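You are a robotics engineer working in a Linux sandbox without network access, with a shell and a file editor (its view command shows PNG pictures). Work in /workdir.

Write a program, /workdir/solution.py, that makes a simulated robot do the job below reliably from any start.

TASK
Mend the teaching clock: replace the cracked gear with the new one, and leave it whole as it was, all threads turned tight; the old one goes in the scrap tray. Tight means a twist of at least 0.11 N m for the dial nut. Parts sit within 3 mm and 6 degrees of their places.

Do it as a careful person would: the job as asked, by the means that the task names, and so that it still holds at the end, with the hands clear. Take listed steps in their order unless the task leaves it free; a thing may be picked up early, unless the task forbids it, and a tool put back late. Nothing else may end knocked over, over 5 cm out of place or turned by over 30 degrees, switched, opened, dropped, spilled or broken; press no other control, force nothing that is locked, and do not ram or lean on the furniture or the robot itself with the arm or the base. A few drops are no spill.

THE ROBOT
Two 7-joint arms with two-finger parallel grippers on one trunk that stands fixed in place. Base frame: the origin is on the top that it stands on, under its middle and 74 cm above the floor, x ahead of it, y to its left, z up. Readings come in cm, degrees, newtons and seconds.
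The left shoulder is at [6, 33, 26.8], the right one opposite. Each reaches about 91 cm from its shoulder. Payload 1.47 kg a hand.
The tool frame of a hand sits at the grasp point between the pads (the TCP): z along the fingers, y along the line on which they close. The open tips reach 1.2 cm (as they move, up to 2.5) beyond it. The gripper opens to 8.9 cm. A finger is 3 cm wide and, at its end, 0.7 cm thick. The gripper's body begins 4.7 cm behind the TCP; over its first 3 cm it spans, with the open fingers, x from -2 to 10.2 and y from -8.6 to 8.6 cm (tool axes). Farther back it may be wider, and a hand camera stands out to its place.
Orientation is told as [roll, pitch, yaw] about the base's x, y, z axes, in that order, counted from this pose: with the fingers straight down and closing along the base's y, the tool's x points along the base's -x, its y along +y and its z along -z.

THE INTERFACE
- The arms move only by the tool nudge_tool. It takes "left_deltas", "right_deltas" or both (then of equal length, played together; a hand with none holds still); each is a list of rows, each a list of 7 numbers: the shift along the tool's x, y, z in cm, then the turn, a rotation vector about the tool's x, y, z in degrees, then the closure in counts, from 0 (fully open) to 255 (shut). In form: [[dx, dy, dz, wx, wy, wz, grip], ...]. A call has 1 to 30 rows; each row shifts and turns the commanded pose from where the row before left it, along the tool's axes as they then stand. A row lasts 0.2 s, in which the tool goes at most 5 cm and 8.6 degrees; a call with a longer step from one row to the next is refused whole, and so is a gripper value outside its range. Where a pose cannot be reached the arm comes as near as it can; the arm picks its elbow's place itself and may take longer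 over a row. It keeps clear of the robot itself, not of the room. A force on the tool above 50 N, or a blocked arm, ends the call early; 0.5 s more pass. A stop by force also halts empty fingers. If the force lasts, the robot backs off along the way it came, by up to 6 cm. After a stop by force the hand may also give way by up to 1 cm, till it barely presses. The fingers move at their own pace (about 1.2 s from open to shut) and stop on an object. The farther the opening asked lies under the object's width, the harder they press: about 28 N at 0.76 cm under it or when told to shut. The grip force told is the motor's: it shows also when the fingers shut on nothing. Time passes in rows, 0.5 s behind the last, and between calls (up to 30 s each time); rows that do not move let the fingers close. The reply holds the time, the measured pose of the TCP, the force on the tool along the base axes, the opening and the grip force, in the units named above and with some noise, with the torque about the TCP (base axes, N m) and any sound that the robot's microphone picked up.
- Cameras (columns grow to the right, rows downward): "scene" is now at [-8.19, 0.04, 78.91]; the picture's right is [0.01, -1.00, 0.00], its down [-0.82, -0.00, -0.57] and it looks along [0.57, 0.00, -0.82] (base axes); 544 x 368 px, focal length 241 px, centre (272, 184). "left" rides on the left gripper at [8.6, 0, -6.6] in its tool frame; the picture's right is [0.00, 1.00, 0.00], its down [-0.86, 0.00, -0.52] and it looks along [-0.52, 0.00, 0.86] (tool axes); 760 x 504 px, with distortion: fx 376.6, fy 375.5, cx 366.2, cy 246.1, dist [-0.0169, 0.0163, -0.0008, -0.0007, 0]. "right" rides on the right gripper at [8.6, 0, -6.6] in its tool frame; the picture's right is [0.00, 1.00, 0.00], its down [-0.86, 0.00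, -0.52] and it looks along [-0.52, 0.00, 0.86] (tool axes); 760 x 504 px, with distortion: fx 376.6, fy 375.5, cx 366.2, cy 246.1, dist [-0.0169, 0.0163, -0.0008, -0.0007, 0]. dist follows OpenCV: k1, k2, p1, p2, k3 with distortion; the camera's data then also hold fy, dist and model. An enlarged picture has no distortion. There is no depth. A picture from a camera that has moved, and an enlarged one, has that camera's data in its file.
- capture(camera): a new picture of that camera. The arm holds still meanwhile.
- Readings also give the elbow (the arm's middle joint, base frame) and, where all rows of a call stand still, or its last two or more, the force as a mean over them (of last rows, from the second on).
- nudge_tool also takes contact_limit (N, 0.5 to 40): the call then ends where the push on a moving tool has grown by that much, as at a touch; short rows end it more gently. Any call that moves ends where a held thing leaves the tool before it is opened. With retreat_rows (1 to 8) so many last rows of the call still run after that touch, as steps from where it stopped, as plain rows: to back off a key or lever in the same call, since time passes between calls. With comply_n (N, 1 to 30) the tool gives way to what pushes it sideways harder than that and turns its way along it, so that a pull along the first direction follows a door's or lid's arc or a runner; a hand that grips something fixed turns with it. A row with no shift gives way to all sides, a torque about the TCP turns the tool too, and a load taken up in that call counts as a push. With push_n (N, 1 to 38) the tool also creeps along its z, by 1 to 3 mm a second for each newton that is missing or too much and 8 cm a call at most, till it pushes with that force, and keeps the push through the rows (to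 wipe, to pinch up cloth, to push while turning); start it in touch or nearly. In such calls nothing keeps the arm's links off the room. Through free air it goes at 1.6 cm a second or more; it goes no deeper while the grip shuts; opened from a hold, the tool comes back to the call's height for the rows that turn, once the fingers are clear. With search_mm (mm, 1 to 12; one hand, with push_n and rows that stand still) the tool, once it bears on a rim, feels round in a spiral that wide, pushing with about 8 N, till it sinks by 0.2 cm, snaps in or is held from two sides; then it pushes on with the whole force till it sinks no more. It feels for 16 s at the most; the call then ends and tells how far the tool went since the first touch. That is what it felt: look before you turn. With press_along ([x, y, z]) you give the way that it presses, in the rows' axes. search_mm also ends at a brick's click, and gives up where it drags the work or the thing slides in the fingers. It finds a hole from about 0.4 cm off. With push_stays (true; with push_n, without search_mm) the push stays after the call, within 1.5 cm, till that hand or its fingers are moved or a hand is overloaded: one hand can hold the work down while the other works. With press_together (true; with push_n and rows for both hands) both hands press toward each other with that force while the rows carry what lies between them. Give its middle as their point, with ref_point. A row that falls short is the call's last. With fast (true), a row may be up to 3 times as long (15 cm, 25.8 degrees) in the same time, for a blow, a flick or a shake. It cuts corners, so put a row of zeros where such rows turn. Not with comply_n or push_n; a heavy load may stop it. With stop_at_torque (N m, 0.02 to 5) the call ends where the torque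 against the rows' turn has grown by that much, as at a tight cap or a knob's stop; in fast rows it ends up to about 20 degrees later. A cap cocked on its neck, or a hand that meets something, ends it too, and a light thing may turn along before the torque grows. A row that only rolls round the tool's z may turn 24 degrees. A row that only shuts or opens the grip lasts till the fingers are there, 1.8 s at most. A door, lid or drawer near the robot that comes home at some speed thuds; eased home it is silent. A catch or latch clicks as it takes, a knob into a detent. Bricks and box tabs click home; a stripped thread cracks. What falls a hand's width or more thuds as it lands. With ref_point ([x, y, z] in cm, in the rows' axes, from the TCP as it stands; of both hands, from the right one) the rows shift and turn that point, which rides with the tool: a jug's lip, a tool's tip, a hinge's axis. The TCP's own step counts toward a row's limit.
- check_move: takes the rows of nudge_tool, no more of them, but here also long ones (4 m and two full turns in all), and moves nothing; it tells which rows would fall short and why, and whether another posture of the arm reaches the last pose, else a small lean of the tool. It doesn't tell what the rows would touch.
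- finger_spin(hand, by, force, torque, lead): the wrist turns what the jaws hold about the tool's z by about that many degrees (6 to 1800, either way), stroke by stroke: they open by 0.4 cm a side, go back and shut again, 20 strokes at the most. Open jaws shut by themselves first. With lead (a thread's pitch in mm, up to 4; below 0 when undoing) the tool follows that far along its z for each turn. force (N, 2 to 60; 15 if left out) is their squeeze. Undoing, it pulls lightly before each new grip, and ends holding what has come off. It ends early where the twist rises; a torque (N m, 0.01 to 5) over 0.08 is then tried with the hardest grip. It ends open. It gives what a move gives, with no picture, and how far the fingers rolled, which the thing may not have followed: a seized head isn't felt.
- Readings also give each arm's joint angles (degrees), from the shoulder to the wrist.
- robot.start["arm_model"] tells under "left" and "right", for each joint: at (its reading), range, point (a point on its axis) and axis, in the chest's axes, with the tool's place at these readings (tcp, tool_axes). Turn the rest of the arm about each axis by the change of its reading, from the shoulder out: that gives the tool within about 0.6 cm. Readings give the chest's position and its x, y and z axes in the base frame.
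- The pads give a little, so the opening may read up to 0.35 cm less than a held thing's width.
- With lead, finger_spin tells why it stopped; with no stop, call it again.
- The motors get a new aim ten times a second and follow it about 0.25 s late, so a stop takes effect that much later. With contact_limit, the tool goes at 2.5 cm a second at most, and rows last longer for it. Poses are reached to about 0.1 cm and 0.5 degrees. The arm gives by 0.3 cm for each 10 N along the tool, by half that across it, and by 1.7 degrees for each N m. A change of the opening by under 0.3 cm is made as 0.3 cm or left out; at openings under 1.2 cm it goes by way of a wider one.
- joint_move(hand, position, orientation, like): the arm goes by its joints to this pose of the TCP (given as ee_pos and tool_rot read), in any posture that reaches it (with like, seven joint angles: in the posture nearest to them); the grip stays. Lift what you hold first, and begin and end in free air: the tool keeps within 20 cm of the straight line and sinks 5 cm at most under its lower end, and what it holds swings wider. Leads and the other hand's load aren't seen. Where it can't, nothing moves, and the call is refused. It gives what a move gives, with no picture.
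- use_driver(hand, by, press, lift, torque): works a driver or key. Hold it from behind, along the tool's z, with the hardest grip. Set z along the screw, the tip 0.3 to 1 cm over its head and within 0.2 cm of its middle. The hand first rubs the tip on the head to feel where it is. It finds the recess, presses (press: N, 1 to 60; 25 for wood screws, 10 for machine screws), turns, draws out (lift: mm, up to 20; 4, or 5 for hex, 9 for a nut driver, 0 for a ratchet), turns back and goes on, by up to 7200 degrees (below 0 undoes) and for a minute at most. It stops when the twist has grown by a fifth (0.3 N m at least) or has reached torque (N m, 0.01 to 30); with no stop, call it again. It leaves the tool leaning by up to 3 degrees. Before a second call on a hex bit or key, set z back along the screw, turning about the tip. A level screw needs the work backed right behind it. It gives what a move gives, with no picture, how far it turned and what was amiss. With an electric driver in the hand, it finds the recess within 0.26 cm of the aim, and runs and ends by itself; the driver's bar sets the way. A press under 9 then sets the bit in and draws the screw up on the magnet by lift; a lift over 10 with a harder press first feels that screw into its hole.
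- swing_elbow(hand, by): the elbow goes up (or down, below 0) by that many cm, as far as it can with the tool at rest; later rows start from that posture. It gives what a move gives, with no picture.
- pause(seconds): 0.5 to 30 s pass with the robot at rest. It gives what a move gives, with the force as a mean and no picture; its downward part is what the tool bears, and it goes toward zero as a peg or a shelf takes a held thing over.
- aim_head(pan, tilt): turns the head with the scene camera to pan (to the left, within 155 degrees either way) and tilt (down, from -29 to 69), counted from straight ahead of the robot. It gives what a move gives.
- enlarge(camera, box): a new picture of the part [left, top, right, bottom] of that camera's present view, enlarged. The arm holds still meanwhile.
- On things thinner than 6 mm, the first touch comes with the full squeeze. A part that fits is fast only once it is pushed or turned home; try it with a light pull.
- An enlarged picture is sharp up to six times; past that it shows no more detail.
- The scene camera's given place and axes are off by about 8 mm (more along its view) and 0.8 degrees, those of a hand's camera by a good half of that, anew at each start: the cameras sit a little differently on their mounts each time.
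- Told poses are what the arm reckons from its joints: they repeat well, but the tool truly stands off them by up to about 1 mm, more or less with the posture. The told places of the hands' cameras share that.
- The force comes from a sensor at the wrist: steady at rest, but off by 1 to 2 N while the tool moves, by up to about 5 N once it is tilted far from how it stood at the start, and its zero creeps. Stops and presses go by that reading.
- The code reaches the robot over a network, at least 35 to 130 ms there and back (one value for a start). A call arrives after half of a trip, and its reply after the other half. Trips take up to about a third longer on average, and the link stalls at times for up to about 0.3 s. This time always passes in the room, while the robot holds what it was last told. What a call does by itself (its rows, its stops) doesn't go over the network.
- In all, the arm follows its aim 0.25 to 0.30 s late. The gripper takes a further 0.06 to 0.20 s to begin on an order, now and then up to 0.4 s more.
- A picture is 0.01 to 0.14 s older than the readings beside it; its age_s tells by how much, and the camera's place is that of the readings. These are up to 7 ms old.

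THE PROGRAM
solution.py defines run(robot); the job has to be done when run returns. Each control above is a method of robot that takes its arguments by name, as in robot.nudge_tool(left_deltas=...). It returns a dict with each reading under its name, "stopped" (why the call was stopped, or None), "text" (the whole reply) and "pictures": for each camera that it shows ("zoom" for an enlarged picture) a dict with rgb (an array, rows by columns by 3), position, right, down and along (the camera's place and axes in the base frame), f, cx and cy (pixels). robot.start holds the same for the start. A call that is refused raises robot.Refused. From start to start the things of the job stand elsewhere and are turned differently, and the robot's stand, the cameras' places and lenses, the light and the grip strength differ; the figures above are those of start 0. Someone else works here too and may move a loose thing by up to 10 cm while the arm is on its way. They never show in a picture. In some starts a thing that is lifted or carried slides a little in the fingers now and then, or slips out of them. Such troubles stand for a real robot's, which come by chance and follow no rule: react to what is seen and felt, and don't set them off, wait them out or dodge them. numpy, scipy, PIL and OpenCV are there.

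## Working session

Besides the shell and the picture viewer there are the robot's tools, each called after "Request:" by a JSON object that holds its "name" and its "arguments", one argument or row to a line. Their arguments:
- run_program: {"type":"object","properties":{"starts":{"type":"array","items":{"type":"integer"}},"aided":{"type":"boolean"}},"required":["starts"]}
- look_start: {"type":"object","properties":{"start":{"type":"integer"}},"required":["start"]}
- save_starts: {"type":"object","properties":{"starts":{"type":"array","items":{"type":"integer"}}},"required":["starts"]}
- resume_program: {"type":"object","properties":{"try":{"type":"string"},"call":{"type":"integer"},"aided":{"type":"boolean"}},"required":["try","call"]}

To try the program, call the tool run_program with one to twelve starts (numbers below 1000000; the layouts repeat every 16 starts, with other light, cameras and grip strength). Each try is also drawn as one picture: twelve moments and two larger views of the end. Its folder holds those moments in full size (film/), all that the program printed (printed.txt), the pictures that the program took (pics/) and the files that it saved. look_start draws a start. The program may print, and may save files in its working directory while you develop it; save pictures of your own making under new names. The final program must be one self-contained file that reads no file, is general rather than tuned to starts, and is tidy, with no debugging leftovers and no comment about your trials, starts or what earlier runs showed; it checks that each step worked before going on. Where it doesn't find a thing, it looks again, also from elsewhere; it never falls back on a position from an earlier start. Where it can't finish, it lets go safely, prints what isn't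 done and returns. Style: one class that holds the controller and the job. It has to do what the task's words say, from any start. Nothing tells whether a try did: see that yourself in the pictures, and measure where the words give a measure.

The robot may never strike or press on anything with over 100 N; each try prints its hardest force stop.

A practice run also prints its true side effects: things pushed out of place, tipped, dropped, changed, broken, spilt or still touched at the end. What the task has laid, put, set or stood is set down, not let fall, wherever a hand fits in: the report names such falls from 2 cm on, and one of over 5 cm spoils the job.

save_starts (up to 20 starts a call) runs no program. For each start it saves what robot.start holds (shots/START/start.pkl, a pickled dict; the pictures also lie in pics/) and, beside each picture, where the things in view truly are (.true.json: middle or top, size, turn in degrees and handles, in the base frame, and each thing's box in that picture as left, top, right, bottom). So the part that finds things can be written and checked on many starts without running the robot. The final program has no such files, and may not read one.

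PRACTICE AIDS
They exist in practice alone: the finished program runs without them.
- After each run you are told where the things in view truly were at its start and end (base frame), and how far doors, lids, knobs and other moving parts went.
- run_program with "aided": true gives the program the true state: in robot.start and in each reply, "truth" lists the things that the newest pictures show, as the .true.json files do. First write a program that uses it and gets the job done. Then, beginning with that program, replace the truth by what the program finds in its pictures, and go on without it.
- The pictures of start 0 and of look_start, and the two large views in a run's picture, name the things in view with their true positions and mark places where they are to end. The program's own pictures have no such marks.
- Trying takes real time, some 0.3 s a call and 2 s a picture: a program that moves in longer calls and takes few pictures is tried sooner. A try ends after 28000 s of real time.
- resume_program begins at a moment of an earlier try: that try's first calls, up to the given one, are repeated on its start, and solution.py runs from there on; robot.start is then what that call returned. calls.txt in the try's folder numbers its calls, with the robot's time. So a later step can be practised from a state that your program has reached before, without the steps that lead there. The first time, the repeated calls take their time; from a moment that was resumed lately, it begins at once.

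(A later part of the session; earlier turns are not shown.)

```bash
cd /workdir; sed -n 1,430p src/d_motion.py
```

```text
    # ------------------------------------------------------------------ the arm

    def call(self, control, **arguments):
        reply = getattr(self.robot, control)(**arguments)
        if f"{self.hand}_ee_pos" in reply:
            self.state = reply
        return reply

    def reading(self, name):
        return self.state[f"{self.hand}_{name}"]

    def tool(self):
        axes = Rotation.from_euler("xyz", self.reading("tool_rot"), degrees=True).as_matrix()
        return np.array(self.reading("ee_pos"), float), axes @ FINGERS_DOWN

    def other_hand(self):
        return "left" if self.hand == "right" else "right"

    @contextmanager
    def helper(self):
        """Lets the other hand work for a while."""
        held, self.held, self.hand = self.held, None, self.other_hand()
        try:
            yield
        finally:
            self.held, self.hand = held, self.other_hand()

    def shoulder(self, hand=None):
        return self.robot.start["chest position"] + np.array(self.robot.start["arm_model"][hand or self.hand]["point"][0])

    def facing(self, heading):
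        """Tool axes with the fingers straight down and the camera on the side of that heading."""
        return self.turn(UP * heading) @ np.diag([1.0, -1.0, -1.0])

    def rolled(self, position, roll):
        """The upright tool pose at a position with the wrist rolled so far from the middle of its range."""
        return position, self.facing(self.bearing(position - self.shoulder()) + roll)

    def roll_of(self, pose):
        return self.wrap(self.bearing(pose[1][:, 1]) + 90 - self.bearing(pose[0] - self.shoulder()))

    def stretch(self, pose):
        """How far out from the shoulder the wrist is at a tool pose."""
        return np.linalg.norm((pose[0] - 26 * pose[1][:, 2] - self.shoulder())[:2])

    def reaches(self, pose):
        return 23.5 < self.stretch(pose) < 70.3 and abs(self.roll_of(pose)) < WRIST_RANGE + 15

    def play(self, rows, **options):
        """Plays rows of shifts and turns; tells whether a stop that was asked for ended them."""
        rows = [[*map(float, row), self.grip[self.hand]] for row in rows]
        for first in range(0, len(rows), 30):
            reply = self.call("nudge_tool", **{f"{self.hand}_deltas": rows[first:first + 30]}, **options)
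            stopped = reply["stopped"] or ""
            if "held thing" in stopped or self.held and self.reading("opening") < 0.3 * self.taken.width:
                raise Slipped("a part slipped out of the fingers")
            if "blocked" in stopped or stopped and not options:
                raise Blocked(f"the arm was stopped: {stopped}")
            if stopped:
                return True
        return False

    def move(self, pose, step=3.0, **options):
        """Goes straight to a pose, rolling the way that the wrist allows."""
        start = self.tool()
        swing = self.wrap(self.bearing(pose[1][:, 1]) - self.bearing(start[1][:, 1]))
        if abs(swing) > 20:
            swing += 360 * np.round((self.roll_of(pose) - self.roll_of(start) - swing) / 360)
        lean = Rotation.from_matrix(start[1].T @ self.turn(-UP * swing) @ pose[1]).as_rotvec(degrees=True)
        shift = pose[0] - start[0]
        count = int(np.ceil(max(np.linalg.norm(shift) / step, (abs(swing) + np.linalg.norm(lean)) / 8.4, 1)))
        way = [self.turn(UP * swing * share) @ start[1] @ self.turn(lean * share) for share in np.linspace(0, 1, count + 1)]
        return self.play([[*(shift / count) @ a, *Rotation.from_matrix(a.T @ b).as_rotvec(degrees=True)]
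                          for a, b in zip(way, way[1:])], **options)

    def swing_to(self, pose, like=None):
        """Goes to a pose through free air by the joints; unless told otherwise with the elbow up."""
        spin = self.robot.start["arm_model"][self.hand]["axis"][0][2]
        like = like or [float(spin * self.bearing(pose[0] - self.shoulder())), 10, 0, 90, 0, 80, 0]
        angles = Rotation.from_matrix(pose[1] @ FINGERS_DOWN).as_euler("xyz", degrees=True)
        self.call("joint_move", hand=self.hand, position=pose[0].tolist(), orientation=angles.tolist(), like=like)

    def shift(self, offset, step=3.0, **options):
        position, axes = self.tool()
        return self.move((position + offset, axes), step, **options)

    def settle(self, pose, within):
        """Goes to a pose until the point just beyond the finger tips lies that near its aim."""
        for _ in range(5):
            position, axes = self.tool()
            miss = (position - pose[0] + 3 * (axes - pose[1])[:, 2]) @ pose[1]
            there = np.linalg.norm(miss * [1, 1, 0.2]) < within and np.allclose(axes, pose[1], atol=0.016)
            if there or np.linalg.norm(self.reading("wrist_force")) > 9:
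                return
            self.move(pose)

    def rise(self, height=TRAVEL_Z):
        gap = height - self.tool()[0][2]
        if gap > 0.3:
            self.shift(UP * gap)

    def retreat(self, height):
        """Takes the hand up to a height, and in from a far reach."""
        self.rise()
        position, axes = self.tool()
        out = (position - self.shoulder()) * [1, 1, 0]
        inward = out * min(0, 50 / np.linalg.norm(out) - 1)
        self.move((position + inward + UP * max(height - position[2], 0), axes), 4.5)

    def travel(self, pose):
        """Goes to a pose by way of a height that clears the clock; tells whether it met something on the way down."""
        self.rise()
        position, axes = pose
        above = np.r_[position[:2], max(position[2], TRAVEL_Z)], axes
        self.move(above)
        if np.linalg.norm(self.tool()[0] - above[0]) > 2 and self.reaches(above):     # the arm is in an awkward posture
            self.rise(24)
            self.swing_to((np.r_[position[:2], 24], axes))
            self.move(above)
        return position[2] < TRAVEL_Z - 0.1 and self.move(pose, 0.5, contact_limit=6)

    def stroke(self, angle, step=23.0, rise=0.0, **options):
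        """Rolls the tool about its own axis; above zero is anticlockwise seen from above."""
        count = max(1, int(np.ceil(abs(angle) / step)))
        return self.play([[0, 0, -rise / count, 0, 0, -angle / count]] * count, **options)

    def aim_jaws(self, opening):
        """Sets the opening that the next rows ask for."""
        self.grip[self.hand] = int(np.interp(opening, [0, 1.2, 2.28, 3.29, 5.4, 8.88], [255, 220, 190, 160, 100, 0]))

    def jaws(self, opening):
        self.aim_jaws(opening)
        self.play([np.zeros(6)])
        return self.reading("opening")

    def look(self):
        return self.view_of(self.call("capture", camera=self.hand)["pictures"][self.hand], True)

    def look_closely(self, view, camera, point, radius):
        """An enlarged picture of what lies within the radius around a point of that view."""
        size = np.array(view.rgb.shape[1::-1])
        half = np.clip(view.focal[0] * radius / ((point - view.origin) @ view.axes[:, 2]) / size[1], 0.09, 0.5) * size
        middle = np.clip(self.project(view, point), half, size - half)
        box = [int(value) for value in np.r_[middle - half, middle + half]]
        return self.view_of(self.call("enlarge", camera=camera, box=box)["pictures"]["zoom"], view.on_hand)

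    # ------------------------------------------------------------------ getting to know the place

    def see_dial(self, picture):
        """Notes where the dial lies if the head's picture shows it."""
        view = self.view_of(picture, False)
        rough = self.spot_dial(view)
        if rough is not None:
            close = self.look_closely(view, "scene", np.r_[rough[:2], FACE_Z], 15)
            self.dial = (self.measure_dial(close, rough, known_turn=False) or [None])[0]
        return self.dial is not None

    def find_clock(self):
        """Looks around for the dial with the head; tells whether it was found."""
        for pan, tilt in ((0, 55), (-35, 50), (35, 50), (0, 35)):
            self.call("aim_head", pan=pan, tilt=tilt)
            if self.see_dial(self.call("capture", camera="scene")["pictures"]["scene"]):
                return True
        return False

    def stand_aside(self, distance):
        """Lifts the hand high and takes it that far to its own side."""
        self.retreat(42)
        self.move((np.array([50, np.sign(self.shoulder()[1]) * distance, 46]), self.tool()[1]), 4.5)

    def choose_arm(self):
        """Takes the arm that stays off the side of the 12, where the leaflet stands, if it reaches the whole board."""
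        ends = self.on_clock([20, -24], [-7, 8], 0)
        reach = {hand: np.linalg.norm((ends - self.shoulder(hand))[:, :2], axis=1).max() for hand in ("left", "right")}
        if not self.leaflet_way:
            self.hand = min(reach, key=lambda hand: self.in_clock(self.shoulder(hand))[1])
            if reach[self.hand] > 70:
                self.hand = min(reach, key=reach.get)
            with self.helper():
                self.stand_aside(min(33, np.sign(self.shoulder()[1]) * self.dial[1] + 43))
        if reach[self.hand] > 80:
            raise Trouble("the board is out of reach")
        if self.in_clock(self.shoulder())[1] > 25:      # a stretched upper arm would sink onto the leaflet
            self.span = 62.0

    def survey(self):
        """Looks at the clock from several sides; calibrates the hand camera and finds the tray and the gear."""
        self.rise(36)
        self.swing_to(self.rolled(self.on_clock(0, 0, 35), 0))
        self.aim_jaws(4)
        views = [self.look()]
        for stations in (((10, -2, 23, 110), (-10, -2, 23, -10), (0, 0, 16, -WRIST_RANGE)),
                         ((8, -6, 26, -70), (-8, -6, 26, 50), (0, -3, 20, WRIST_RANGE))):
            for *place, roll in stations:
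                self.move(self.rolled(self.on_clock(*place), roll), 4)
                views.append(self.look())
            if self.calibrate(views):
                self.tray = self.find_tray(views)
                if self.tray is not None:
                    break
        if self.tray is None:
            raise Trouble("the dial or the scrap tray could not be made out")
        self.map_board(views)
        self.poses = {name: self.seat(name) for name in self.stack}
        gears = [blob for view in views for blob in self.blobs(view, NEW_GEAR)
                 if np.linalg.norm(self.in_clock(blob.spot)[:2]) > DIAL_RADIUS]
        if gears:
            spot = min(gears, key=lambda blob: blob.misfit).spot
            self.poses[NEW_GEAR] = np.r_[spot[:2], BOARD_Z], self.seat(NEW_GEAR)[1]
        else:
            self.poses[NEW_GEAR] = self.search(NEW_GEAR)

    def follow_dial(self, view):
        found = self.measure_dial(view, self.dial)
        if found and len(found[2][0]) > 24:
            self.dial = found[0]

    def lookout(self, spot, height, roll):
        """A tool pose within reach from which the camera sees the spot."""
        position = np.r_[spot[:2], height]
        for _ in range(2):
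            position = np.r_[spot[:2], height] + self.rolled(position, roll)[1][:, 0] * (height - 14) * 0.4
            x, y, _ = self.in_clock(position)
            out = self.on_clock(np.clip(x, -36, 24), min(y, 6), height) - self.shoulder() * [1, 1, 0]
            radius = np.hypot(*out[:2])
            position = np.r_[self.shoulder()[:2] + out[:2] * np.clip(radius, 26, self.span + 2 - 0.2 * height) / radius, height]
        return self.rolled(position, roll)

    def search(self, name):
        """Finds a part that is not where it was, and how it lies."""
        self.aim_jaws(8.8)
        last = self.poses.get(name, self.seat(name))[0]
        others = [pose[0] for other, pose in self.poses.items()
                  if other != name and other not in self.strays and PARTS[other].discs == PARTS[name].discs]
        tried = []
        for spot, height, roll in [(last, 22, 0), (last, 22, 120), (last, 22, -120)] + [
                (self.on_clock(x, -4, 0), 30, roll) for x, roll in ((-20, -90), (-20, 90), (16, 90), (16, -90))]:
            self.travel(self.lookout(spot, height, roll))
            for blob in self.blobs(self.look(), name)[:3]:
                if any(np.linalg.norm((blob.spot - place)[:2]) < 2 for place in others + tried):
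                    continue
                sightings = []
                for side in sorted((-110, 0, 110), key=lambda angle: abs(angle - roll - 1)):
                    self.travel(self.lookout(blob.spot, 15, side))
                    view = self.look()
                    for other in self.blobs(view, name):
                        gaps = np.linalg.norm(other.track - blob.track, axis=1)
                        if gaps.min() < 3:
                            middle = self.on_plane(view, (other.middle + other.far) / 2, other.track[gaps.argmin(), 2])
                            sightings.append((view, self.look_closely(view, self.hand, middle, 7), other))
                            break
                pose, match = self.any_pose(name, sightings) if len(sightings) > 1 else (None, 0)
                if match > 0.7:
                    self.strays.discard(name)
                    return pose
                tried.append(blob.spot)
        raise Trouble(f"the {name} is nowhere to be seen")

    # ------------------------------------------------------------------ taking and putting

    def obstacles(self, but=None):
        """What stands on the board, as upright cylinders (x, y, radius, top)."""
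        things = [(*self.dial[:2], DIAL_RADIUS, FACE_Z)]
        things += [(*self.seat(name)[0][:2], 0.45, PARTS[name].pin) for name in (NUT, NEW_GEAR)]
        for along in np.linspace(-1, 1, 9):
            for x, y in ((along, -1), (along, 1), (-1, along), (1, along)):
                things.append((*self.on_clock(*self.in_clock(self.tray) + 5.2 * np.array([x, y, 0]))[:2], 0.6, 3.0))
        for name, (position, axes) in self.poses.items():
            part = PARTS[name]
            if name != but and name not in self.strays:
                things += [(*position[:2], radius, position[2] + top) for radius, _, top in part.discs]
                for x in np.arange(1.5, part.pointer[3], 0.5) if part.pointer else ():
                    half, neck, barb, _, _, top = part.pointer
                    point = position + axes @ [x, 0, top]
                    things.append((*point[:2], barb if abs(x - neck - 0.3) < 0.6 else half, point[2] + 0.1))
        return np.array(things)

    def crowding(self, pose, opening, obstacles):
        """How deep the open gripper would get into the things around it and toward the leaflet."""
        inner, tip = opening / 2, self.finger_tip(opening - 1.4)
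        profile = (0, 0), (0.8, 0), (1.0, 0.6), (1.25, 1.2), (1.45, 1.75), (1.9, 2.9), (2.3, 4.1)
        points = [(x, side * (inner + out), tip - back)
                  for side in (-1, 1) for x in np.linspace(-1.5, 1.5, 5) for out, back in profile]
        points += [(x, y, -4.7) for x in (-2, 4, 10.2) for y in (-7, -3, 0, 3, 7)]
        points = pose[0] + np.array(points) @ pose[1].T
        sideways = obstacles[:, 2] + 0.3 - np.linalg.norm(points[:, None, :2] - obstacles[:, :2], axis=2)
        depth = np.minimum(sideways, obstacles[:, 3] + 0.05 - points[:, 2:]).max(1)
        local = self.in_clock(points)
        ground = BOARD_Z * (abs(local[:, :2]) < BOARD_HALF + 1).all(1) + 0.05
        return max(depth.max(), (ground - points[:, 2]).max(), 0.2 * (local[:, 1].max() - 18), 0)

    def holding_pose(self, goal, hold):
        """The tool pose that puts a part so held at the goal."""
        axes = goal[1] @ hold[1].T
        return goal[0] - axes @ hold[0], axes

    def above(self, goal, height=TRAVEL_Z):
        """The tool pose that holds the held part over its goal."""
        position, axes = self.holding_pose(goal, self.hold)
        return np.r_[position[:2], height], axes

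    def grasp(self, grip, heading, lean=0, aside=0, play=1.4):
        """Works a grip out: the camera toward a heading of the part's frame, the tool leaning and set off so far."""
        side = self.turn([-grip.roll, 0, 0])
        axes = side @ self.facing(heading) @ self.turn([0, lean, 0])
        tips = grip.spot + side[:, 2] * 1.5 * abs(np.sin(np.radians(lean))) + axes[:, 0] * aside
        hold = (axes[:, 2] * self.finger_tip(grip.width) - tips) @ axes, axes.T
        cost = 42 * grip.makeshift + abs(lean) + 8 * abs(aside) + 16 * (1.4 - play)
        if grip.headings is ALONG:
            backward = heading > 90
            cost += 8 * (heading % 180 > 0) + (20 * (not backward) if grip.roll else 4 * backward)
        return SimpleNamespace(grip=grip, hold=hold, opening=grip.width + play, cost=cost)

    def grasps(self, name, pose):
        """The ways to take a part that lies like this."""
        roll = self.bearing(pose[1][2, :0:-1])
        for grip in PARTS[name].grips[:1 if name in self.stack else None]:
            if abs(self.wrap(grip.roll - roll)) < 55:
                stances = [(lean, 0) for lean in (0, -6, 6, -12, 12, -20, 20)[:5 if name in (NUT, MINUTE) else 7]]
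                if grip.makeshift:
                    stances[3:] = (0, -0.9), (0, 0.9)
                for heading, stance, play in product(grip.headings, stances, (1.4, 0.9)):
                    yield self.grasp(grip, heading, *stance, play)

    def plan_grasp(self, name, pose, goal):
        """The grasp that is clear and within reach here and, if it can be, at the goal; and whether it is cramped."""
        obstacles, choices = self.obstacles(name), []
        for grasp in self.grasps(name, pose):
            here = self.holding_pose(pose, grasp.hold)
            if not self.reaches(here) or self.tilt(-here[1][:, 2]) > 55:
                continue
            hover = here[0] - here[1][:, 2] * HOVER, here[1]
            crowding = max(self.crowding(at, grasp.opening, obstacles) for at in (here, hover))
            balks = sum(np.linalg.norm(at - here[0]) < 0.7 and abs(axes[:, 1] @ here[1][:, 1]) > 0.95
                        for at, axes in self.balked)
            cramp = 80 * crowding + 300 * max(crowding - 0.2, 0) + 70 * balks
            cost = (cramp + grasp.cost + 6 * max(self.stretch(here) - self.span, 0)
                    + abs(self.roll_of(here) - self.roll_of(self.tool())) / 100)
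            if grasp.grip is PARTS[name].grips[0]:
                there = self.holding_pose(goal, grasp.hold)
                cost += min(20 * self.crowding(there, grasp.opening, obstacles) + 40 * (not self.reaches(there)), 40)
            choices.append((cost, cramp, grasp))
        _, cramp, grasp = min(choices, key=lambda choice: choice[0], default=(0, np.inf, None))
        return grasp, cramp > 60

    def locate(self, name):
        """Looks for a part that got away; one that has landed on its pin counts as sitting wrongly there."""
        position, _ = self.poses[name] = self.search(name)
        if np.linalg.norm((position - self.seat(name)[0])[:2]) < 0.5 and position[2] < PARTS[name].pin - 0.1:
            self.stack += [name] * (name not in self.stack)
            self.misfits.add(name)
            raise Slipped(f"the {name} has fallen back on its pin")
        self.stack = [other for other in self.stack if other != name]
        self.misfits.discard(name)

    def approach(self, name, goal):
        """Hovers over the part and looks at it; gives the grasp planned for it."""
        for _ in range(8):
            if name in self.strays:
                self.locate(name)
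            pose = self.poses[name]
            if 55 < self.tilt(pose[1][:, 2]) < 125 and self.tip_over(name):
                continue
            grasp, cramped = self.plan_grasp(name, pose, goal)
            if cramped and name not in self.stack and self.push_clear(name):
                continue
            if grasp is None:
                raise Trouble(f"the {name} lies where the fingers cannot get at it")
            position, axes = self.holding_pose(pose, grasp.hold)
            self.aim_jaws(grasp.opening)
            if self.travel((position - axes[:, 2] * HOVER, axes)):
                self.balked.append((position, axes))
                continue
            view = self.look()
            if name in self.stack:
                self.follow_dial(view)
                found, match = self.inspect(name, view)
            else:
                found, match = self.look_for(name, view, pose, LYING, covered=True)
            if match > (0.45 if name in self.stack else 0.7):
                self.poses[name] = found
                if np.linalg.norm(found[0] - pose[0]) < 1 and found[1][:, 0] @ pose[1][:, 0] > 0.9:
                    return grasp
            else:
                self.strays.add(name)
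        raise Trouble(f"the {name} could not be approached")

    def shove(self, name, middle, reach, ways, length):
        """Pushes a part with the side of the shut fingers; tells whether there was room for that.

        The tips aim at middle and meet the part that reach before it. ways: (cost, direction) to choose from.
        """
        obstacles, choices = self.obstacles(name), []
        for (cost, way), heading, aside in product(ways, (90, -90), (0, -0.8, 0.8)):
            axes = self.facing(self.bearing(way) + heading)
            start = middle - way * (reach + 1.7) + axes[:, 0] * aside + UP * TIP
            crowding = max(self.crowding((start + way * far, axes), 0, obstacles) for far in np.linspace(0, length, 4))
            if crowding < 0.2 and self.reaches((start, axes)):
                choices.append((cost + 5 * crowding + abs(aside) + abs(self.roll_of((start, axes))) / 500, start, axes, way))
        if not choices:
            return False
        _, start, axes, way = min(choices, key=lambda choice: choice[0])
        self.aim_jaws(0)
        if not self.travel((start, axes)):
            self.shift(way * length, 0.2, contact_limit=4)
            self.shift(-way * 0.5)
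        self.rise()
        self.strays.add(name)
        self.balked.clear()
        return True

    def tip_over(self, name):
        """Pushes a part that stands on its rim over onto its underside."""
        (position, axes), (radius, _, height) = self.poses[name], PARTS[name].discs[0]
        way = self.unit(-axes[:, 2] * [1, 1, 0])
        ways = [(0, way), (0, -way)] if name == NUT else [(0, way)]
        return self.shove(name, position + axes[:, 2] * height / 2 + UP * 0.6 * radius, height / 2, ways, 1.4 + 0.7 * radius)

    def push_clear(self, name):
        """Pushes a part that lies too close to something into the open."""
        (position, axes), obstacles, ways = self.poses[name], self.obstacles(name), []
        middle = np.r_[position[:2], self.lowest(name, (position, axes)) + 0.3]
        walls = obstacles[obstacles[:, 3] > middle[2]]
        for angle in range(0, 360, 15):
            way = self.turn(UP * angle)[:, 0]
            track = middle + np.arange(5.0)[:, None] * way
            room = (np.linalg.norm(track[:, None, :2] - walls[:, :2], axis=2) - walls[:, 2]).min(1)
            clear = room.min() > min(room[0], PARTS[name].discs[0][0] + 0.3) - 0.15
            if clear and (not PARTS[name].pointer or way @ axes[:, 0] > -0.3):
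                ways.append((10 * (self.floor(track[-1]) < self.floor(middle)) - min(room[-1], 5), way))
```

```bash
cd /workdir; cat dev/n41.py; cat src/z_dev.py; cat dev/sm.sh dev/lg.sh; cat dev/n0.py
```

```text
from n0 import *
exec(open('kin.py').read())
for run,k,dial in (('026_start9',2,(54.3,2.6,46)),('026_start11',5,(46,-5.5,40))):
    m=V(run); P=m.fallen_leaflet([m.v(k+i) for i in range(3)]); m.dial=np.array(dial,float)
    for m.hand in ('left','right'):
        K=Kin(m.robot.start['arm_model'][m.hand],np.array(m.robot.start['chest position']))
        for g in m.leaflet_grips(P):
            m.leaflet_way=[g]; t0=time.time()
            try: h=m.holding_place(P)
            except S.Trouble as e: print(e); h=g
            R=h[1]@g[1].T; pts=m.in_clock((m.panel_points(P)-g[0])@R.T+h[0])
            print(run,m.hand,m.f(g),'%.0f'%m.stretch(g),K.ik(*g),'\n   rest',m.f(h),'%.0f'%m.stretch(h),K.ik(*h),pts[[0,12,-1,-13],:2].round().tolist(),'%.1fs'%(time.time()-t0))


# ---- development tracing (not part of the final program)
import pickle as _pickle, time as _time, traceback as _tb, functools as _ft
_LOG = open("log.txt", "w"); _STATES = {}; _VIEWS = []; _DEPTH = [0]; _N = [0]
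def _fmt(m, x):
    if isinstance(x, tuple) and len(x) == 2 and isinstance(x[1], np.ndarray) and x[1].shape == (3, 3) and np.linalg.norm(x[0]) < 6: return "hold" + str(np.round(x[0], 2)) + str(np.round(Rotation.from_matrix(x[1]).as_euler("xyz", degrees=True)))
    if isinstance(x, tuple) and len(x) == 2 and isinstance(x[1], np.ndarray) and x[1].shape == (3, 3):
        if m.dial is None: return str(np.round(x[0], 2))
        e = Rotation.from_matrix(m.turn(-UP * m.dial[2]) @ x[1]).as_euler("xyz", degrees=True)
        return "<%.2f %.2f %.2f|%.1f %.1f %.1f>" % (*m.in_clock(x[0]), *e)
    if isinstance(x, (tuple, list)): return "(" + ",".join(_fmt(m, y) for y in x[:4]) + ")"
    if isinstance(x, np.ndarray): return str(np.round(x, 2)) if x.size < 7 else "arr"
    if isinstance(x, (float, np.floating)): return "%.2f" % x
    if isinstance(x, SimpleNamespace) and hasattr(x, "grip"): return "grasp(r%d w%.1f %s c%.0f o%.1f %s)" % (x.grip.roll, x.grip.width, x.grip.spot, x.cost, x.opening, _fmt(m, x.hold))
    if isinstance(x, SimpleNamespace): return "v%s" % getattr(x, "n", "")
    return str(x)
def _say(*a): print(" " * _DEPTH[0], *a, sep="", file=_LOG, flush=True)
def _trace(name, big):
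    f = getattr(ClockMender, name)
    @_ft.wraps(f)
    def g(m, *a, **k):
        head = "%s(%s)" % (name, ",".join(_fmt(m, x) for x in a))
        if name in ("put_away", "put_on", "note_loss"): _STATES[_N[0]] = _pickle.dumps({a: b for a, b in m.__dict__.items() if a not in ("robot", "state", "taken") and not callable(b)})
        if big: _say("> t=%.0f #%d " % (m.state["t"], _N[0]), head); _DEPTH[0] += 1
        try: r = f(m, *a, **k)
        except Exception as e:
            if big: _DEPTH[0] -= 1
            _say("! ", name, " ", repr(e)); raise
        if big: _DEPTH[0] -= 1
        extra = ""
        if name == "check_hold": extra = " hold %s %s at %s" % (np.round(m.hold[0], 2), np.round(Rotation.from_matrix(m.hold[1] @ np.diag([1., -1, -1])).as_rotvec(degrees=True), 1), _fmt(m, m.held_pose()))
        if name in ("follow_dial", "calibrate"): extra = " dial %s" % np.round(m.dial, 2) + (" mount %s" % np.round(m.mount, 2) if name == "calibrate" else "")
        if name == "tighten": extra = " twist %.3f" % m.twist
        if name == "check_clock": extra = " misfits %s" % m.misfits
        if r is not None or extra: _say("= ", name if big else head, " ", _fmt(m, r), extra)
        return r
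    setattr(ClockMender, name, g)
for _n in "clear_leaflet grip_leaflet carry_leaflet return_leaflet find_clock choose_arm survey search locate approach close_on lift lower park scrap check_clock line_up slide_on unscrew screw_on tighten put_away put_on note_loss note_block withdraw turn_over tip_over push_clear true_up offer pinch take_back".split():
    if hasattr(ClockMender, _n): _trace(_n, True)
for _n in "fallen_leaflet holding_place calibrate find_tray follow_dial look_for any_pose check_hold free_place nut_is_free".split(): _trace(_n, False)
_call = ClockMender.call
def _traced_call(m, control, **k):
    _N[0] += 1
    r = _call(m, control, **k); h = m.hand
    if control not in ("capture", "enlarge", "check_move"):
        rows = k.get(h + "_deltas", []); opts = {a: b for a, b in k.items() if "deltas" not in a and a not in ("position", "orientation", "like", "hand")}
        snd = r["text"].split("sound")[-1][:60].replace("\n", " ") if "sound" in r["text"] else ""
        _say(". #%d t=%.1f n%d %s %s roll %.0f F%s Mz %.2f op %.2f q%s %s %s" % (_N[0], r["t"], len(rows), "".join("%s=%s" % (a[:4], b) for a, b in opts.items()), _fmt(m, m.tool()), m.roll_of(m.tool()),
             m.reading("wrist_force"), m.reading("moment")[2], m.reading("opening"), h[0] + ",".join("%.0f" % q for q in m.reading("joint angles")), ("STOP " + r["stopped"].split("): ")[-1][:38]) if r["stopped"] else "", snd))
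    return r
ClockMender.call = _traced_call
_view_of = ClockMender.view_of
def _traced_view(m, picture, on_hand):
    v = _view_of(m, picture, on_hand); v.n = len(_VIEWS)
    _VIEWS.append(dict(picture=picture, on_hand=on_hand, tool=v.tool, opening=v.opening, dial=m.dial, mount=m.mount, white=m.white, held=m.held, hold=m.hold, truth=m.state.get("truth"), call=_N[0], hand=m.hand))
    return v
ClockMender.view_of = _traced_view
def run(robot):
    t0 = _time.time()
    try: (globals().get("dev_main") or (lambda r: ClockMender(r).mend()))(robot)
    except Exception: _say(_tb.format_exc()); print(_tb.format_exc()[-600:])
    _say("wall %.0f" % (_time.time() - t0)); _pickle.dump(_VIEWS, open("log.pkl", "wb")); _pickle.dump(_STATES, open("states.pkl", "wb"))
#!/bin/bash
# summary of a run's logs
for d in /workdir/runs/$1_start*; do f=$d/log.txt
echo "$(basename $d): $(grep -c '> .*search(' $f) search, $(grep -c '> .*turn_over' $f) flip, $(grep -c '> .*tip_over' $f) tip, $(grep -c 'sear=' $f) spiral, $(grep '^> ' $f | sed 's/.*#[0-9]* //; s/put_away/-/; s/put_on/+/; s/ hand//; s/dial //; s/ gear//; s/[()]//g' | tail -n +4 | tr '\n' ' ') $(grep -o 'twist .*' $f | tr '\n' ' ') $(grep wall $f)"
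grep '^! \|Traceback' $f | cut -c1-150; done
#!/bin/bash
# steps (no calls) of a log from a pattern on:  lg.sh 019_start48 DROPPED [lines]
grep -v "^ *\. #\|follow_dial\|dev drop" /workdir/runs/$1/log.txt | awk "/$2/,0" | sed 's/,(0.[0-9.,]*))/)/; s/((v[^=]*v))) / /' | cut -c1-170 | head -${3:-40}
from u import *
import sys,time,types
S=types.ModuleType('S'); exec(open('/workdir/dev/final.py').read(),S.__dict__)
class V(S.ClockMender):
    def __init__(s,run):
        s.L=load(run); st=int(run.split('start')[1])%16
        S.ClockMender.__init__(s,types.SimpleNamespace(start=pickle.load(open(f'/workdir/shots/{st}/start.pkl','rb'))))
    def tool(s): return s._t
    def reading(s,k): return s._o
    def v(s,i):
        l=s.L[i]; s._t=l['tool']; s._o=l['opening']; s.dial=l['dial']; s.mount=l['mount']; s.white=l['white']; s.hand=l['hand']
        return s.view_of(l['picture'],l['on_hand'])
    def f(s,x):
        e=Rot.from_matrix(s.turn(-S.UP*s.dial[2])@x[1]).as_euler('xyz',degrees=True)
        return "<%.2f %.2f %.2f|%.0f %.1f %.0f>"%(*s.in_clock(x[0]),*e)
    def tr(s,i,n):
        t=[t for t in (s.L[i]['truth'] or []) if t['name']==n and 'centre' in t]
        return t[0] if t else None
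    def draw(s,v,n,pose,col=(255,255,0),im=None):
        im=v.rgb.astype(np.uint8).copy() if im is None else im
        r,c=np.mgrid[:im.shape[0],:im.shape[1]].reshape(2,-1); o,d=s.rays(v,np.c_[c,r].astype(float))
        m=(s.outline_gap(n,pose,o,d)<0).reshape(im.shape[:2]).astype(np.uint8)
        im[(cv2.dilate(m,np.ones((3,3)))-m)>0]=col; return im
```

```bash
cd /workdir; sed -n 430,830p src/d_motion.py
```

```text
                ways.append((10 * (self.floor(track[-1]) < self.floor(middle)) - min(room[-1], 5), way))
        return self.shove(name, middle, PARTS[name].discs[0][0], ways, 6)

    def close_on(self, name, grasp):
        """Goes down around the part and shuts the jaws; tells whether they hold it."""
        pose, width = self.holding_pose(self.poses[name], grasp.hold), grasp.grip.width
        self.settle((pose[0] - pose[1][:, 2] * (HOVER - 0.4), pose[1]), 0.12)
        self.move(pose, 0.4, contact_limit=5)
        if np.linalg.norm(self.tool()[0] - pose[0]) < 0.4 and abs(self.jaws(0) - width) < min(0.35, 0.7 * width):
            position, axes = self.tool()
            x, _, z = (self.poses[name][0] - position) @ axes
            self.held, self.taken, self.hold = name, grasp.grip, (np.array([x, grasp.hold[0][1], z]), grasp.hold[1])
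            self.balked.clear()
            return True
        self.balked.append(pose)
        self.let_go(grasp.opening)
        return False

    def let_go(self, opening=None, back=HOVER):
        opening = opening or self.reading("opening") + 1.3
        self.held = None
        self.jaws(opening)
        self.shift(-back * self.tool()[1][:, 2], 1.5)

    def lift(self):
        """Draws the held part straight up, off its pin if it sits on one."""
        name = self.held
        clear = self.tool()[0][2] + (PARTS[name].pin - PARTS[name].seat[2] + 0.4 if name in self.stack else 1.2)
        for _ in range(5):
            if not self.shift(UP * max(clear - self.tool()[0][2], 0.1), 0.4, contact_limit=7):
                break
        else:
            self.let_go()
            raise Slipped(f"the {name} does not come free")
        if name in self.stack:
            self.stack.remove(name)
            self.misfits.discard(name)
        self.rise()

    def take(self, name, goal):
        """Picks a part up so that it is held upright."""
        for _ in range(8):
            if self.close_on(name, self.approach(name, goal)):
                self.lift()
                if self.taken.roll and not self.taken.makeshift:
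                    self.turn_over()
                if self.taken is PARTS[name].grips[0]:
                    return
                self.park()
        raise Trouble(f"the {name} could not be gripped")

    def offer(self):
        """Leans the hand so that the held part's flat end points up toward the other arm."""
        if not PARTS[self.held].pointer:
            self.hold = self.hold[0], self.hold[1] @ self.turn(UP * self.bearing(-self.hold[1][0]))
        x, y, _ = self.in_clock(np.array([48.0, 0, 0]))
        spot = self.on_clock(x, min(y, 0), 16.5)
        heading = self.bearing((self.shoulder(self.other_hand()) - spot) * [1, 2.5, 0])
        position, axes = self.holding_pose((spot, self.facing(heading) @ self.turn([0, 55, 0])), self.hold)
        self.travel((position + UP * 2, self.facing(self.bearing(axes[:, 1]) + 90)))
        self.move((position, axes))
        self.check_hold()

    def pinch(self, pose):
        """Brings the fingers around a flat end that is held out; tells whether they shut on it."""
        position, axes = pose
        self.swing_to((position - axes[:, 2] * 6 + UP * 15, axes))
        self.aim_jaws(2.6)
        self.move((position - axes[:, 2] * 5, axes))
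        self.settle((position - axes[:, 2] * 4, axes), 0.12)
        return not self.move(pose, 0.4, contact_limit=5) and self.jaws(0) < 0.8

    def take_back(self, name):
        grasp = self.grasp(PARTS[name].grips[0], 180 * (self.hold[1][0, 0] < 0))
        self.aim_jaws(grasp.opening)
        for _ in range(3):
            position, axes = self.holding_pose(self.poses[name], grasp.hold)
            self.move((position - axes[:, 2] * 3, axes))
            self.poses[name], match = self.look_for(name, self.look(), self.poses[name], [0.2, 0.2, 0.2, 2, 2, 2])
            if match > 0.45 and self.close_on(name, grasp):
                return
        self.shift(-self.tool()[1][:, 2] * 8)
        with self.helper():
            self.shift(UP * (4 - self.tool()[0][2]), 0.4, contact_limit=3)
        raise Slipped(f"the {name} could not be taken back")

    def turn_over(self):
        """Rights the held part: the other hand takes it by its flat end, rolls it over and hands it back."""
        name, (x, z) = self.held, PARTS[self.held].handle
        if self.leaflet_way:
            raise Trouble(f"no hand is free to turn the {name} over")
        axes = np.array([[0, 0, -1], [1, 0, 0], [0, -1, 0]])
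        hold = -np.array([x + TIP, 0, z]) @ axes, axes.T
        self.offer()
        pose = self.holding_pose(self.held_pose(), hold)
        with self.helper():
            home = self.tool(), self.reading("joint angles")
        try:
            with self.helper():
                taken = self.pinch(pose)
            if taken:
                self.strays.add(name)
                self.let_go(back=6)
                with self.helper():
                    self.stroke(-180, 15)
                    position, axes = self.tool()
                self.poses[name] = position + axes @ hold[0], axes @ hold[1]
                self.take_back(name)
                self.strays.discard(name)
        finally:
            with self.helper():
                self.let_go(2.6, back=6)
                self.rise(40)
                self.swing_to(*home)
        position, axes = self.tool()
        self.move((position + UP * 2, self.facing(self.bearing(axes[:, 1]) + 90)))

    def held_pose(self):
        position, axes = self.tool()
        return position + axes @ self.hold[0], axes @ self.hold[1]

    def check_hold(self):
        """Measures how the part sits in the fingers now; gives the view."""
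        name, view = self.held, self.look()
        pose, (position, axes) = self.held_pose(), self.tool()
        close = self.look_closely(view, self.hand, pose[0], max(PARTS[name].discs[0][0], 2.2))
        shapes = [self.silhouette(picture, name, pose[0]) for picture in (view, close)]
        best = pose, 0.0
        for slide, turn in ((0, 0), (0, 8), (0, -8), (0.7, 0), (0.4, 16), (0.4, -16)):
            start = pose[0] + axes[:, 2] * slide, self.turn(pose[1][:, 2] * turn * bool(PARTS[name].pointer)) @ pose[1]
            best = max(best, self.fit(name, shapes, start, [0.2, 0.08, 0.3, 1.5, 5, 8], axes), key=lambda found: found[1])
            if best[1] > 0.9:
                break
        (place, turn), match = best
        if not PARTS[name].pointer:
            turn = turn @ self.turn(UP * self.bearing(pose[1][:, 0] @ turn))
        if match > 0.65:
            self.hold = (place - position) @ axes, axes.T @ turn
        return view, match > 0.65

    def lower(self, goal):
        """Sets the held part down at the goal; tells whether it came to rest there."""
        position, axes = self.holding_pose(goal, self.hold)
        self.move((np.r_[position[:2], self.tool()[0][2]], axes))
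        self.move((position + UP * 3.2, axes))
        if not self.move((position + UP * 0.7, axes), 0.4, contact_limit=5):
            ground = self.lowest(self.held, goal)
            tips = position[2] + axes[2] @ [0, 0, self.finger_tip(self.reading("opening"))] - abs(axes[2, :2]) @ [1.5, 2]
            self.move((position - UP * min(0.6, tips - ground - 0.17), axes), 0.12, contact_limit=3)
        if self.held_pose()[0][2] > goal[0][2] + 1.1:
            self.rise()
            return False
        name, self.poses[self.held] = self.held, (np.r_[self.held_pose()[0][:2], goal[0][2]], goal[1])
        self.let_go()
        pose, match = self.look_for(name, self.look(), self.poses[name], LYING)
        if match < 0.7:
            self.strays.add(name)
        else:
            self.poses[name] = pose
        return True

    def free_place(self, name, taken=()):
        """A pose on the bare board, close to the dial, with room for the part and the fingers."""
        part, axes = PARTS[name], self.seat(name)[1]
        points, room = self.bare
        room = room.copy()
        for x, y, radius, _ in [*self.obstacles(name), *[(*place[:2], 1.5, 0) for place in taken]]:
            room = np.minimum(room, np.hypot(points[..., 0] - x, points[..., 1] - y) - radius)
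        lack = np.maximum(4.6 - room, 0)
        for x in np.arange(3, part.pointer[3] + 1, 1.0) if part.pointer else ():
            columns, rows = np.round(self.turn(UP * part.turn)[:2, 0] * x / 0.2).astype(int)
            lack = np.maximum(lack, 1.8 - np.roll(room, (-rows, -columns), (0, 1)))
        local, reach = self.in_clock(points), np.linalg.norm((points - self.shoulder())[..., :2], axis=-1)
        cost = (20 * lack + np.hypot(local[..., 0], local[..., 1]) + 2 * np.maximum(local[..., 1] - 2, 0)
                + 5 * abs(reach - np.clip(reach, 30, self.span - 2)))
        return points[np.unravel_index(cost.argmin(), cost.shape)], axes

    def park(self):
        """Lays the held part on the bare board."""
        taken = []
        for _ in range(4):
            position, axes = self.free_place(self.held, taken)
            axes = axes @ self.turn([self.taken.roll, 0, 0])
            position = position + UP * (BOARD_Z - self.lowest(self.held, (position, axes)))
            axes = self.reachable_turn(position, axes)
            self.travel(self.above((position, axes)))
            self.check_hold()
            if self.lower((position, axes)):
                return
            taken.append(position)
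        raise Trouble(f"there is no room to put the {self.held} down")

    def reachable_turn(self, position, axes):
        """The part's axes, turned no more than the wrist needs to put it there; a round part stays as it is."""
        if not PARTS[self.held].pointer:
            axes = self.turn(UP * (self.bearing(self.held_pose()[1][:, 0]) - self.bearing(axes[:, 0]))) @ axes
        obstacles = self.obstacles(self.held)

        def cost(turn):
            pose = self.holding_pose((position, self.turn(UP * turn) @ axes), self.hold)
            return abs(turn) + 999 * (not self.reaches(pose)) + 100 * self.crowding(pose, 3.5, obstacles)

        return self.turn(UP * min(range(-180, 180, 10), key=cost)) @ axes

    def scrap(self):
        """Lays the held gear in the tray."""
        for height in (TRAVEL_Z, 24, 24):
            self.travel(self.above((self.tray, self.reachable_turn(self.tray, np.eye(3))), height))
            tray = self.find_tray([self.check_hold()[0]])
            if tray is None:
                continue
            self.tray = tray
            if self.lower((tray, self.reachable_turn(tray, np.eye(3)))):
                offset = self.in_clock(self.poses[OLD_GEAR][0]) - self.in_clock(tray)
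                self.scrapped = OLD_GEAR not in self.strays and np.hypot(*offset[:2]) < 2
                return
        raise Trouble("the cracked gear could not be laid in the tray")

    # ------------------------------------------------------------------ work on the clock

    def inspect(self, name, view):
        """Pose of a part that ought to sit on its pin."""
        position, axes = self.seat(name)
        axes = self.turn(UP * self.bearing(self.poses[name][1][:, 0])) if PARTS[name].pointer else axes
        axes = axes @ self.turn([0, 4 * (name == MINUTE), 0])
        best = self.look_for(name, view, (position, axes), SEATED, covered=True)
        if best[1] < 0.7:
            others = [(position + UP * height, axes) for height in (0.8, 1.6)] + [self.poses[name]]
            for blob in self.blobs(view, name)[:1] if PARTS[name].pointer else ():
                heading = self.bearing(self.on_plane(view, blob.far, position[2] + PARTS[name].pointer[5]) - position)
                others.append((position, self.turn(UP * heading)))
            for pose in others:
                found = self.look_for(name, view, pose, SEATED, covered=True)
                best = found if found[1] > best[1] + 0.05 else best
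        return best

    def check_clock(self):
        """Looks at the parts on the clock and notes those that do not sit right."""
        view = self.look()
        self.follow_dial(view)
        for name in self.stack:
            (position, axes), match = self.inspect(name, view)
            place = self.seat(name)[0]
            if match > 0.5:
                self.poses[name] = position, axes
            if name == self.stack[-1] and (match < 0.5 or abs(position[2] - place[2]) > 0.27) or abs(self.askew(name)) > 5:
                self.misfits.add(name)

    def askew(self, name):
        """By how much a hand on the clock points off its place."""
        turn = self.bearing(self.poses[name][1][:, 0]) - self.bearing(self.seat(name)[1][:, 0])
        return self.wrap(turn) if PARTS[name].pointer else 0

    def true_up(self, name):
        """Turns the hand that was just put on until it points right."""
        for _ in range(4):
            if abs(self.askew(name)) < 2.2 or not self.close_on(name, self.approach(name, self.seat(name))):
                return
            position, axes = self.held_pose()
            self.move(self.holding_pose((position, self.turn(-UP * self.askew(name)) @ axes), self.hold))
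            self.let_go()
            self.misfits.discard(name)
            self.check_clock()

    def line_up(self, goal):
        """Brings the held part's bore right over its pin; tells whether the hold allows it."""
        name = self.held
        for _ in range(3):
            view, seen = self.check_hold()
            self.follow_dial(view)
            position = np.r_[self.seat(name)[0][:2], PARTS[name].pin + 0.25]
            pose = self.holding_pose((position, goal), self.hold)
            if not seen or not self.reaches(pose) or self.tilt(-pose[1][:, 2]) > 25:
                return False
            near = np.linalg.norm(pose[0] - self.tool()[0]) < 0.4
            if near:
                self.settle(pose, 0.04)
                break
            self.settle((np.r_[pose[0][:2], max(pose[0][2], self.tool()[0][2] - 0.3)], pose[1]), 0.2)
            self.move(pose)
        return True

    def slide_on(self, name):
        """Slides the held gear or hand down its pin onto its seat."""
        part, (place, upright) = PARTS[name], self.seat(name)
        position, axes = self.holding_pose((place, upright), self.hold)
        if not self.reaches((position, axes)):
            return False
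        self.travel((np.r_[position[:2], TRAVEL_Z], axes))
        on_pin = False
        for attempt in range(7):
            if not on_pin and not self.line_up(upright):
                return False
            self.shift(UP * (place[2] - 0.3 - self.held_pose()[0][2]), 0.16, contact_limit=4)
            if self.held_pose()[0][2] < place[2] + 0.25:
                return True
            if attempt > 0:
                self.play([np.zeros(6)] * 3, push_n=7, search_mm=3)
            on_pin = self.held_pose()[0][2] < part.pin - 0.45
            if not on_pin:
                self.shift(UP * 0.45)
        return False

    def regrip_nut(self, roll, height):
        """Opens the fingers, rolls the wrist back and grips the nut anew, the tips at that height."""
        self.held = None
        self.jaws(4.0)
        self.stroke(roll - self.roll_of(self.tool()))
        self.move(self.rolled(self.on_clock(0, 0, height + TIP), roll))
        if abs(self.jaws(0) - PARTS[NUT].grips[0].width) > 0.35:
            raise Slipped("the nut is not on the arbor")

    def nut_is_free(self):
        """Pulls lightly at the gripped nut."""
        start = self.tool()[0][2]
        for needed in (0.1, 0.28):
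            self.play([[0, 0, -0.11, 0, 0, 0]] * 2)
            if self.tool()[0][2] - start < needed:
                return False
        return True

    def unscrew(self):
        """Turns the nut off the arbor and lifts it."""
        self.aim_jaws(4.0)
        self.travel(self.rolled(self.on_clock(0, 0, TRAVEL_Z), -WRIST_RANGE))
        view = self.look()
        self.follow_dial(view)
        (position, _), match = self.inspect(NUT, view)
        if match < 0.6:
            raise Trouble("the nut is not to be seen on the arbor")
        bottom = max(position[2], PARTS[NUT].seat[2])
        pose = self.rolled(self.on_clock(0, 0, bottom + 0.2 + TIP), -WRIST_RANGE)
        self.settle((pose[0] + UP * 2.6, pose[1]), 0.12)
        self.move(pose, 0.4, contact_limit=6)
        self.twist, rise = 0.0, PITCH * 2 * WRIST_RANGE / 360
        for _ in range(14):
            self.regrip_nut(-WRIST_RANGE, min(bottom, 7.95) + 0.15)
            self.stroke(2 * WRIST_RANGE, rise=rise)
            bottom += rise
            if self.nut_is_free():
                self.held, self.taken = NUT, PARTS[NUT].grips[0]
                self.hold = self.grasp(self.taken, 0).hold
                return self.lift()
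        raise Trouble("the nut does not come off")

    def screw_on(self):
        """Starts the held nut on the arbor and turns it down until it bears."""
        place, axes = self.rolled(self.seat(NUT)[0], WRIST_RANGE)
        heading = self.bearing(axes[:, 1]) - self.bearing(self.holding_pose((place, np.eye(3)), self.hold)[1][:, 1])
        upright = self.turn(UP * heading)
        position, axes = self.holding_pose((place, upright), self.hold)
        if self.tilt(-axes[:, 2]) > 6:
            return False
        self.travel((np.r_[position[:2], TRAVEL_Z], axes))
        for attempt in range(4):
            if not self.line_up(upright) or self.tilt(-self.tool()[1][:, 2]) > 6:
                return False
            self.shift(-UP * 1.0, 0.1, contact_limit=4)
            if attempt == 3:
                self.play([np.zeros(6)] * 3, push_n=6, search_mm=2)
            if self.held_pose()[0][2] < PARTS[NUT].pin - 0.1 or attempt == 3:
                break
            self.shift(UP * 0.35)
        self.shift(-UP * 0.1)
        self.stack.append(NUT)
        self.poses[NUT] = self.seat(NUT)
        self.held, sink = None, PITCH * 2 * WRIST_RANGE / 360
        for count in range(14):
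            bears = self.stroke(-WRIST_RANGE - self.roll_of(self.tool()), 23 if count < 6 else 10, -sink, stop_at_torque=0.07)
            if bears and self.tighten():
                return True
            self.regrip_nut(WRIST_RANGE, 7.5)
        return True

    def twist_reading(self):
        self.play([np.zeros(6)] * 2)
        return self.reading("moment")[2]

    def tighten(self):
        """Turns the nut on in small steps, reading the twist; tells whether it took any."""
        self.jaws(4.0)
        self.stroke(60 - self.roll_of(self.tool()))
        self.move(self.rolled(self.on_clock(0, 0, 7.4 + TIP), 60))
        zero = self.twist_reading()
        self.jaws(0)
        self.twist = 0.0
        for step in range(60):
            self.play([[0, 0, 0, 0, 0, 3 if self.twist < 0.1 else 1.5], np.zeros(6), np.zeros(6)])
            self.twist = self.reading("moment")[2] - zero
            if self.twist > TIGHTEN_TO or step > 30 and self.twist < 0.05:
                break
        return self.twist > TIGHT + 0.02
```

```bash
cd /workdir/dev; export OMP_NUM_THREADS=1; python n41.py; ls ../runs | tail -20; ls ../runs/028*; ls ../shots/9 ../shots/9/pics
```

```text
026_start9 left <12.24 7.98 15.09|96 -30.9 43> 30 (array([ 33.149,  44.014,   0.   , 137.762,  35.18 , -86.258,  60.027]), np.float64(4.052674944172049e-05)) 
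   rest <46.31 27.10 28.09|96 -30.9 83> 42 (array([ -3.609,  32.241,   0.   , 117.129,  44.789, -61.645,  37.871]), np.float64(8.169585081337588e-05)) [[44.0, 35.0], [86.0, 35.0], [86.0, 10.0], [44.0, 10.0]] 0.4s
026_start9 left <11.71 8.42 15.12|-113 21.6 -175> 30 (array([   6.276,   26.617,    0.   ,  148.721,  -24.372,  -64.124, -111.273]), np.float64(0.0008465244477030938)) 
   rest <46.63 10.59 28.12|-113 21.6 -145> 50 (array([-16.184,  31.042,   0.   , 103.149, -35.525, -26.159, -86.718]), np.float64(0.00026897668846131767)) [[47.0, 19.0], [88.0, 12.0], [83.0, -13.0], [42.0, -6.0]] 0.4s
026_start9 right <12.24 7.98 15.09|96 -30.9 43> 55 (array([  64.649,   75.138,    0.   ,   56.956,   74.735,  -66.306, -104.953]), np.float64(0.006351298471866658)) 
   rest <-25.93 -34.93 28.09|96 -30.9 33> 30 (array([ -7.155,  16.687,   0.   , 146.779,   0.759, -68.272, -59.213]), np.float64(3.74474396794218e-05)) [[-21.0, -28.0], [6.0, -60.0], [-14.0, -76.0], [-41.0, -44.0]] 0.4s
026_start11 right <-23.95 -9.09 14.72|110 25.5 139> 30 (array([-36.336,  -1.979,   0.   , 156.05 ,  58.485,  85.265,  86.124]), np.float64(4.19552208069327e-05)) 
   rest <-14.51 -43.63 27.72|110 25.5 119> 58 (array([-37.953,  27.177,   0.   ,  94.482,  70.602,  87.86 , 120.481]), np.float64(0.00010025358695963067)) [[23.0, -61.0], [-18.0, -51.0], [-11.0, -26.0], [29.0, -37.0]] 0.4s
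023_start10
023_start2
023_start4
023_start6
023_start7
023_start8
024_start9
025_start11
026_start1
026_start11
026_start12
026_start3
026_start41
026_start43
026_start5
026_start9
027_start11
027_start9
028_start11
028_start9
../runs/028_start11:
calls.txt
film
film.png
log.pkl
log.txt
pics
printed.txt
solution.py
states.pkl

../runs/028_start9:
calls.txt
film
film.png
log.pkl
log.txt
pics
printed.txt
solution.py
states.pkl
../shots/9:
pics
start.pkl

../shots/9/pics:
000_left.json
000_left.png
000_left.true.json
000_right.json
000_right.png
000_right.true.json
000_scene.json
000_scene.png
000_scene.true.json
```

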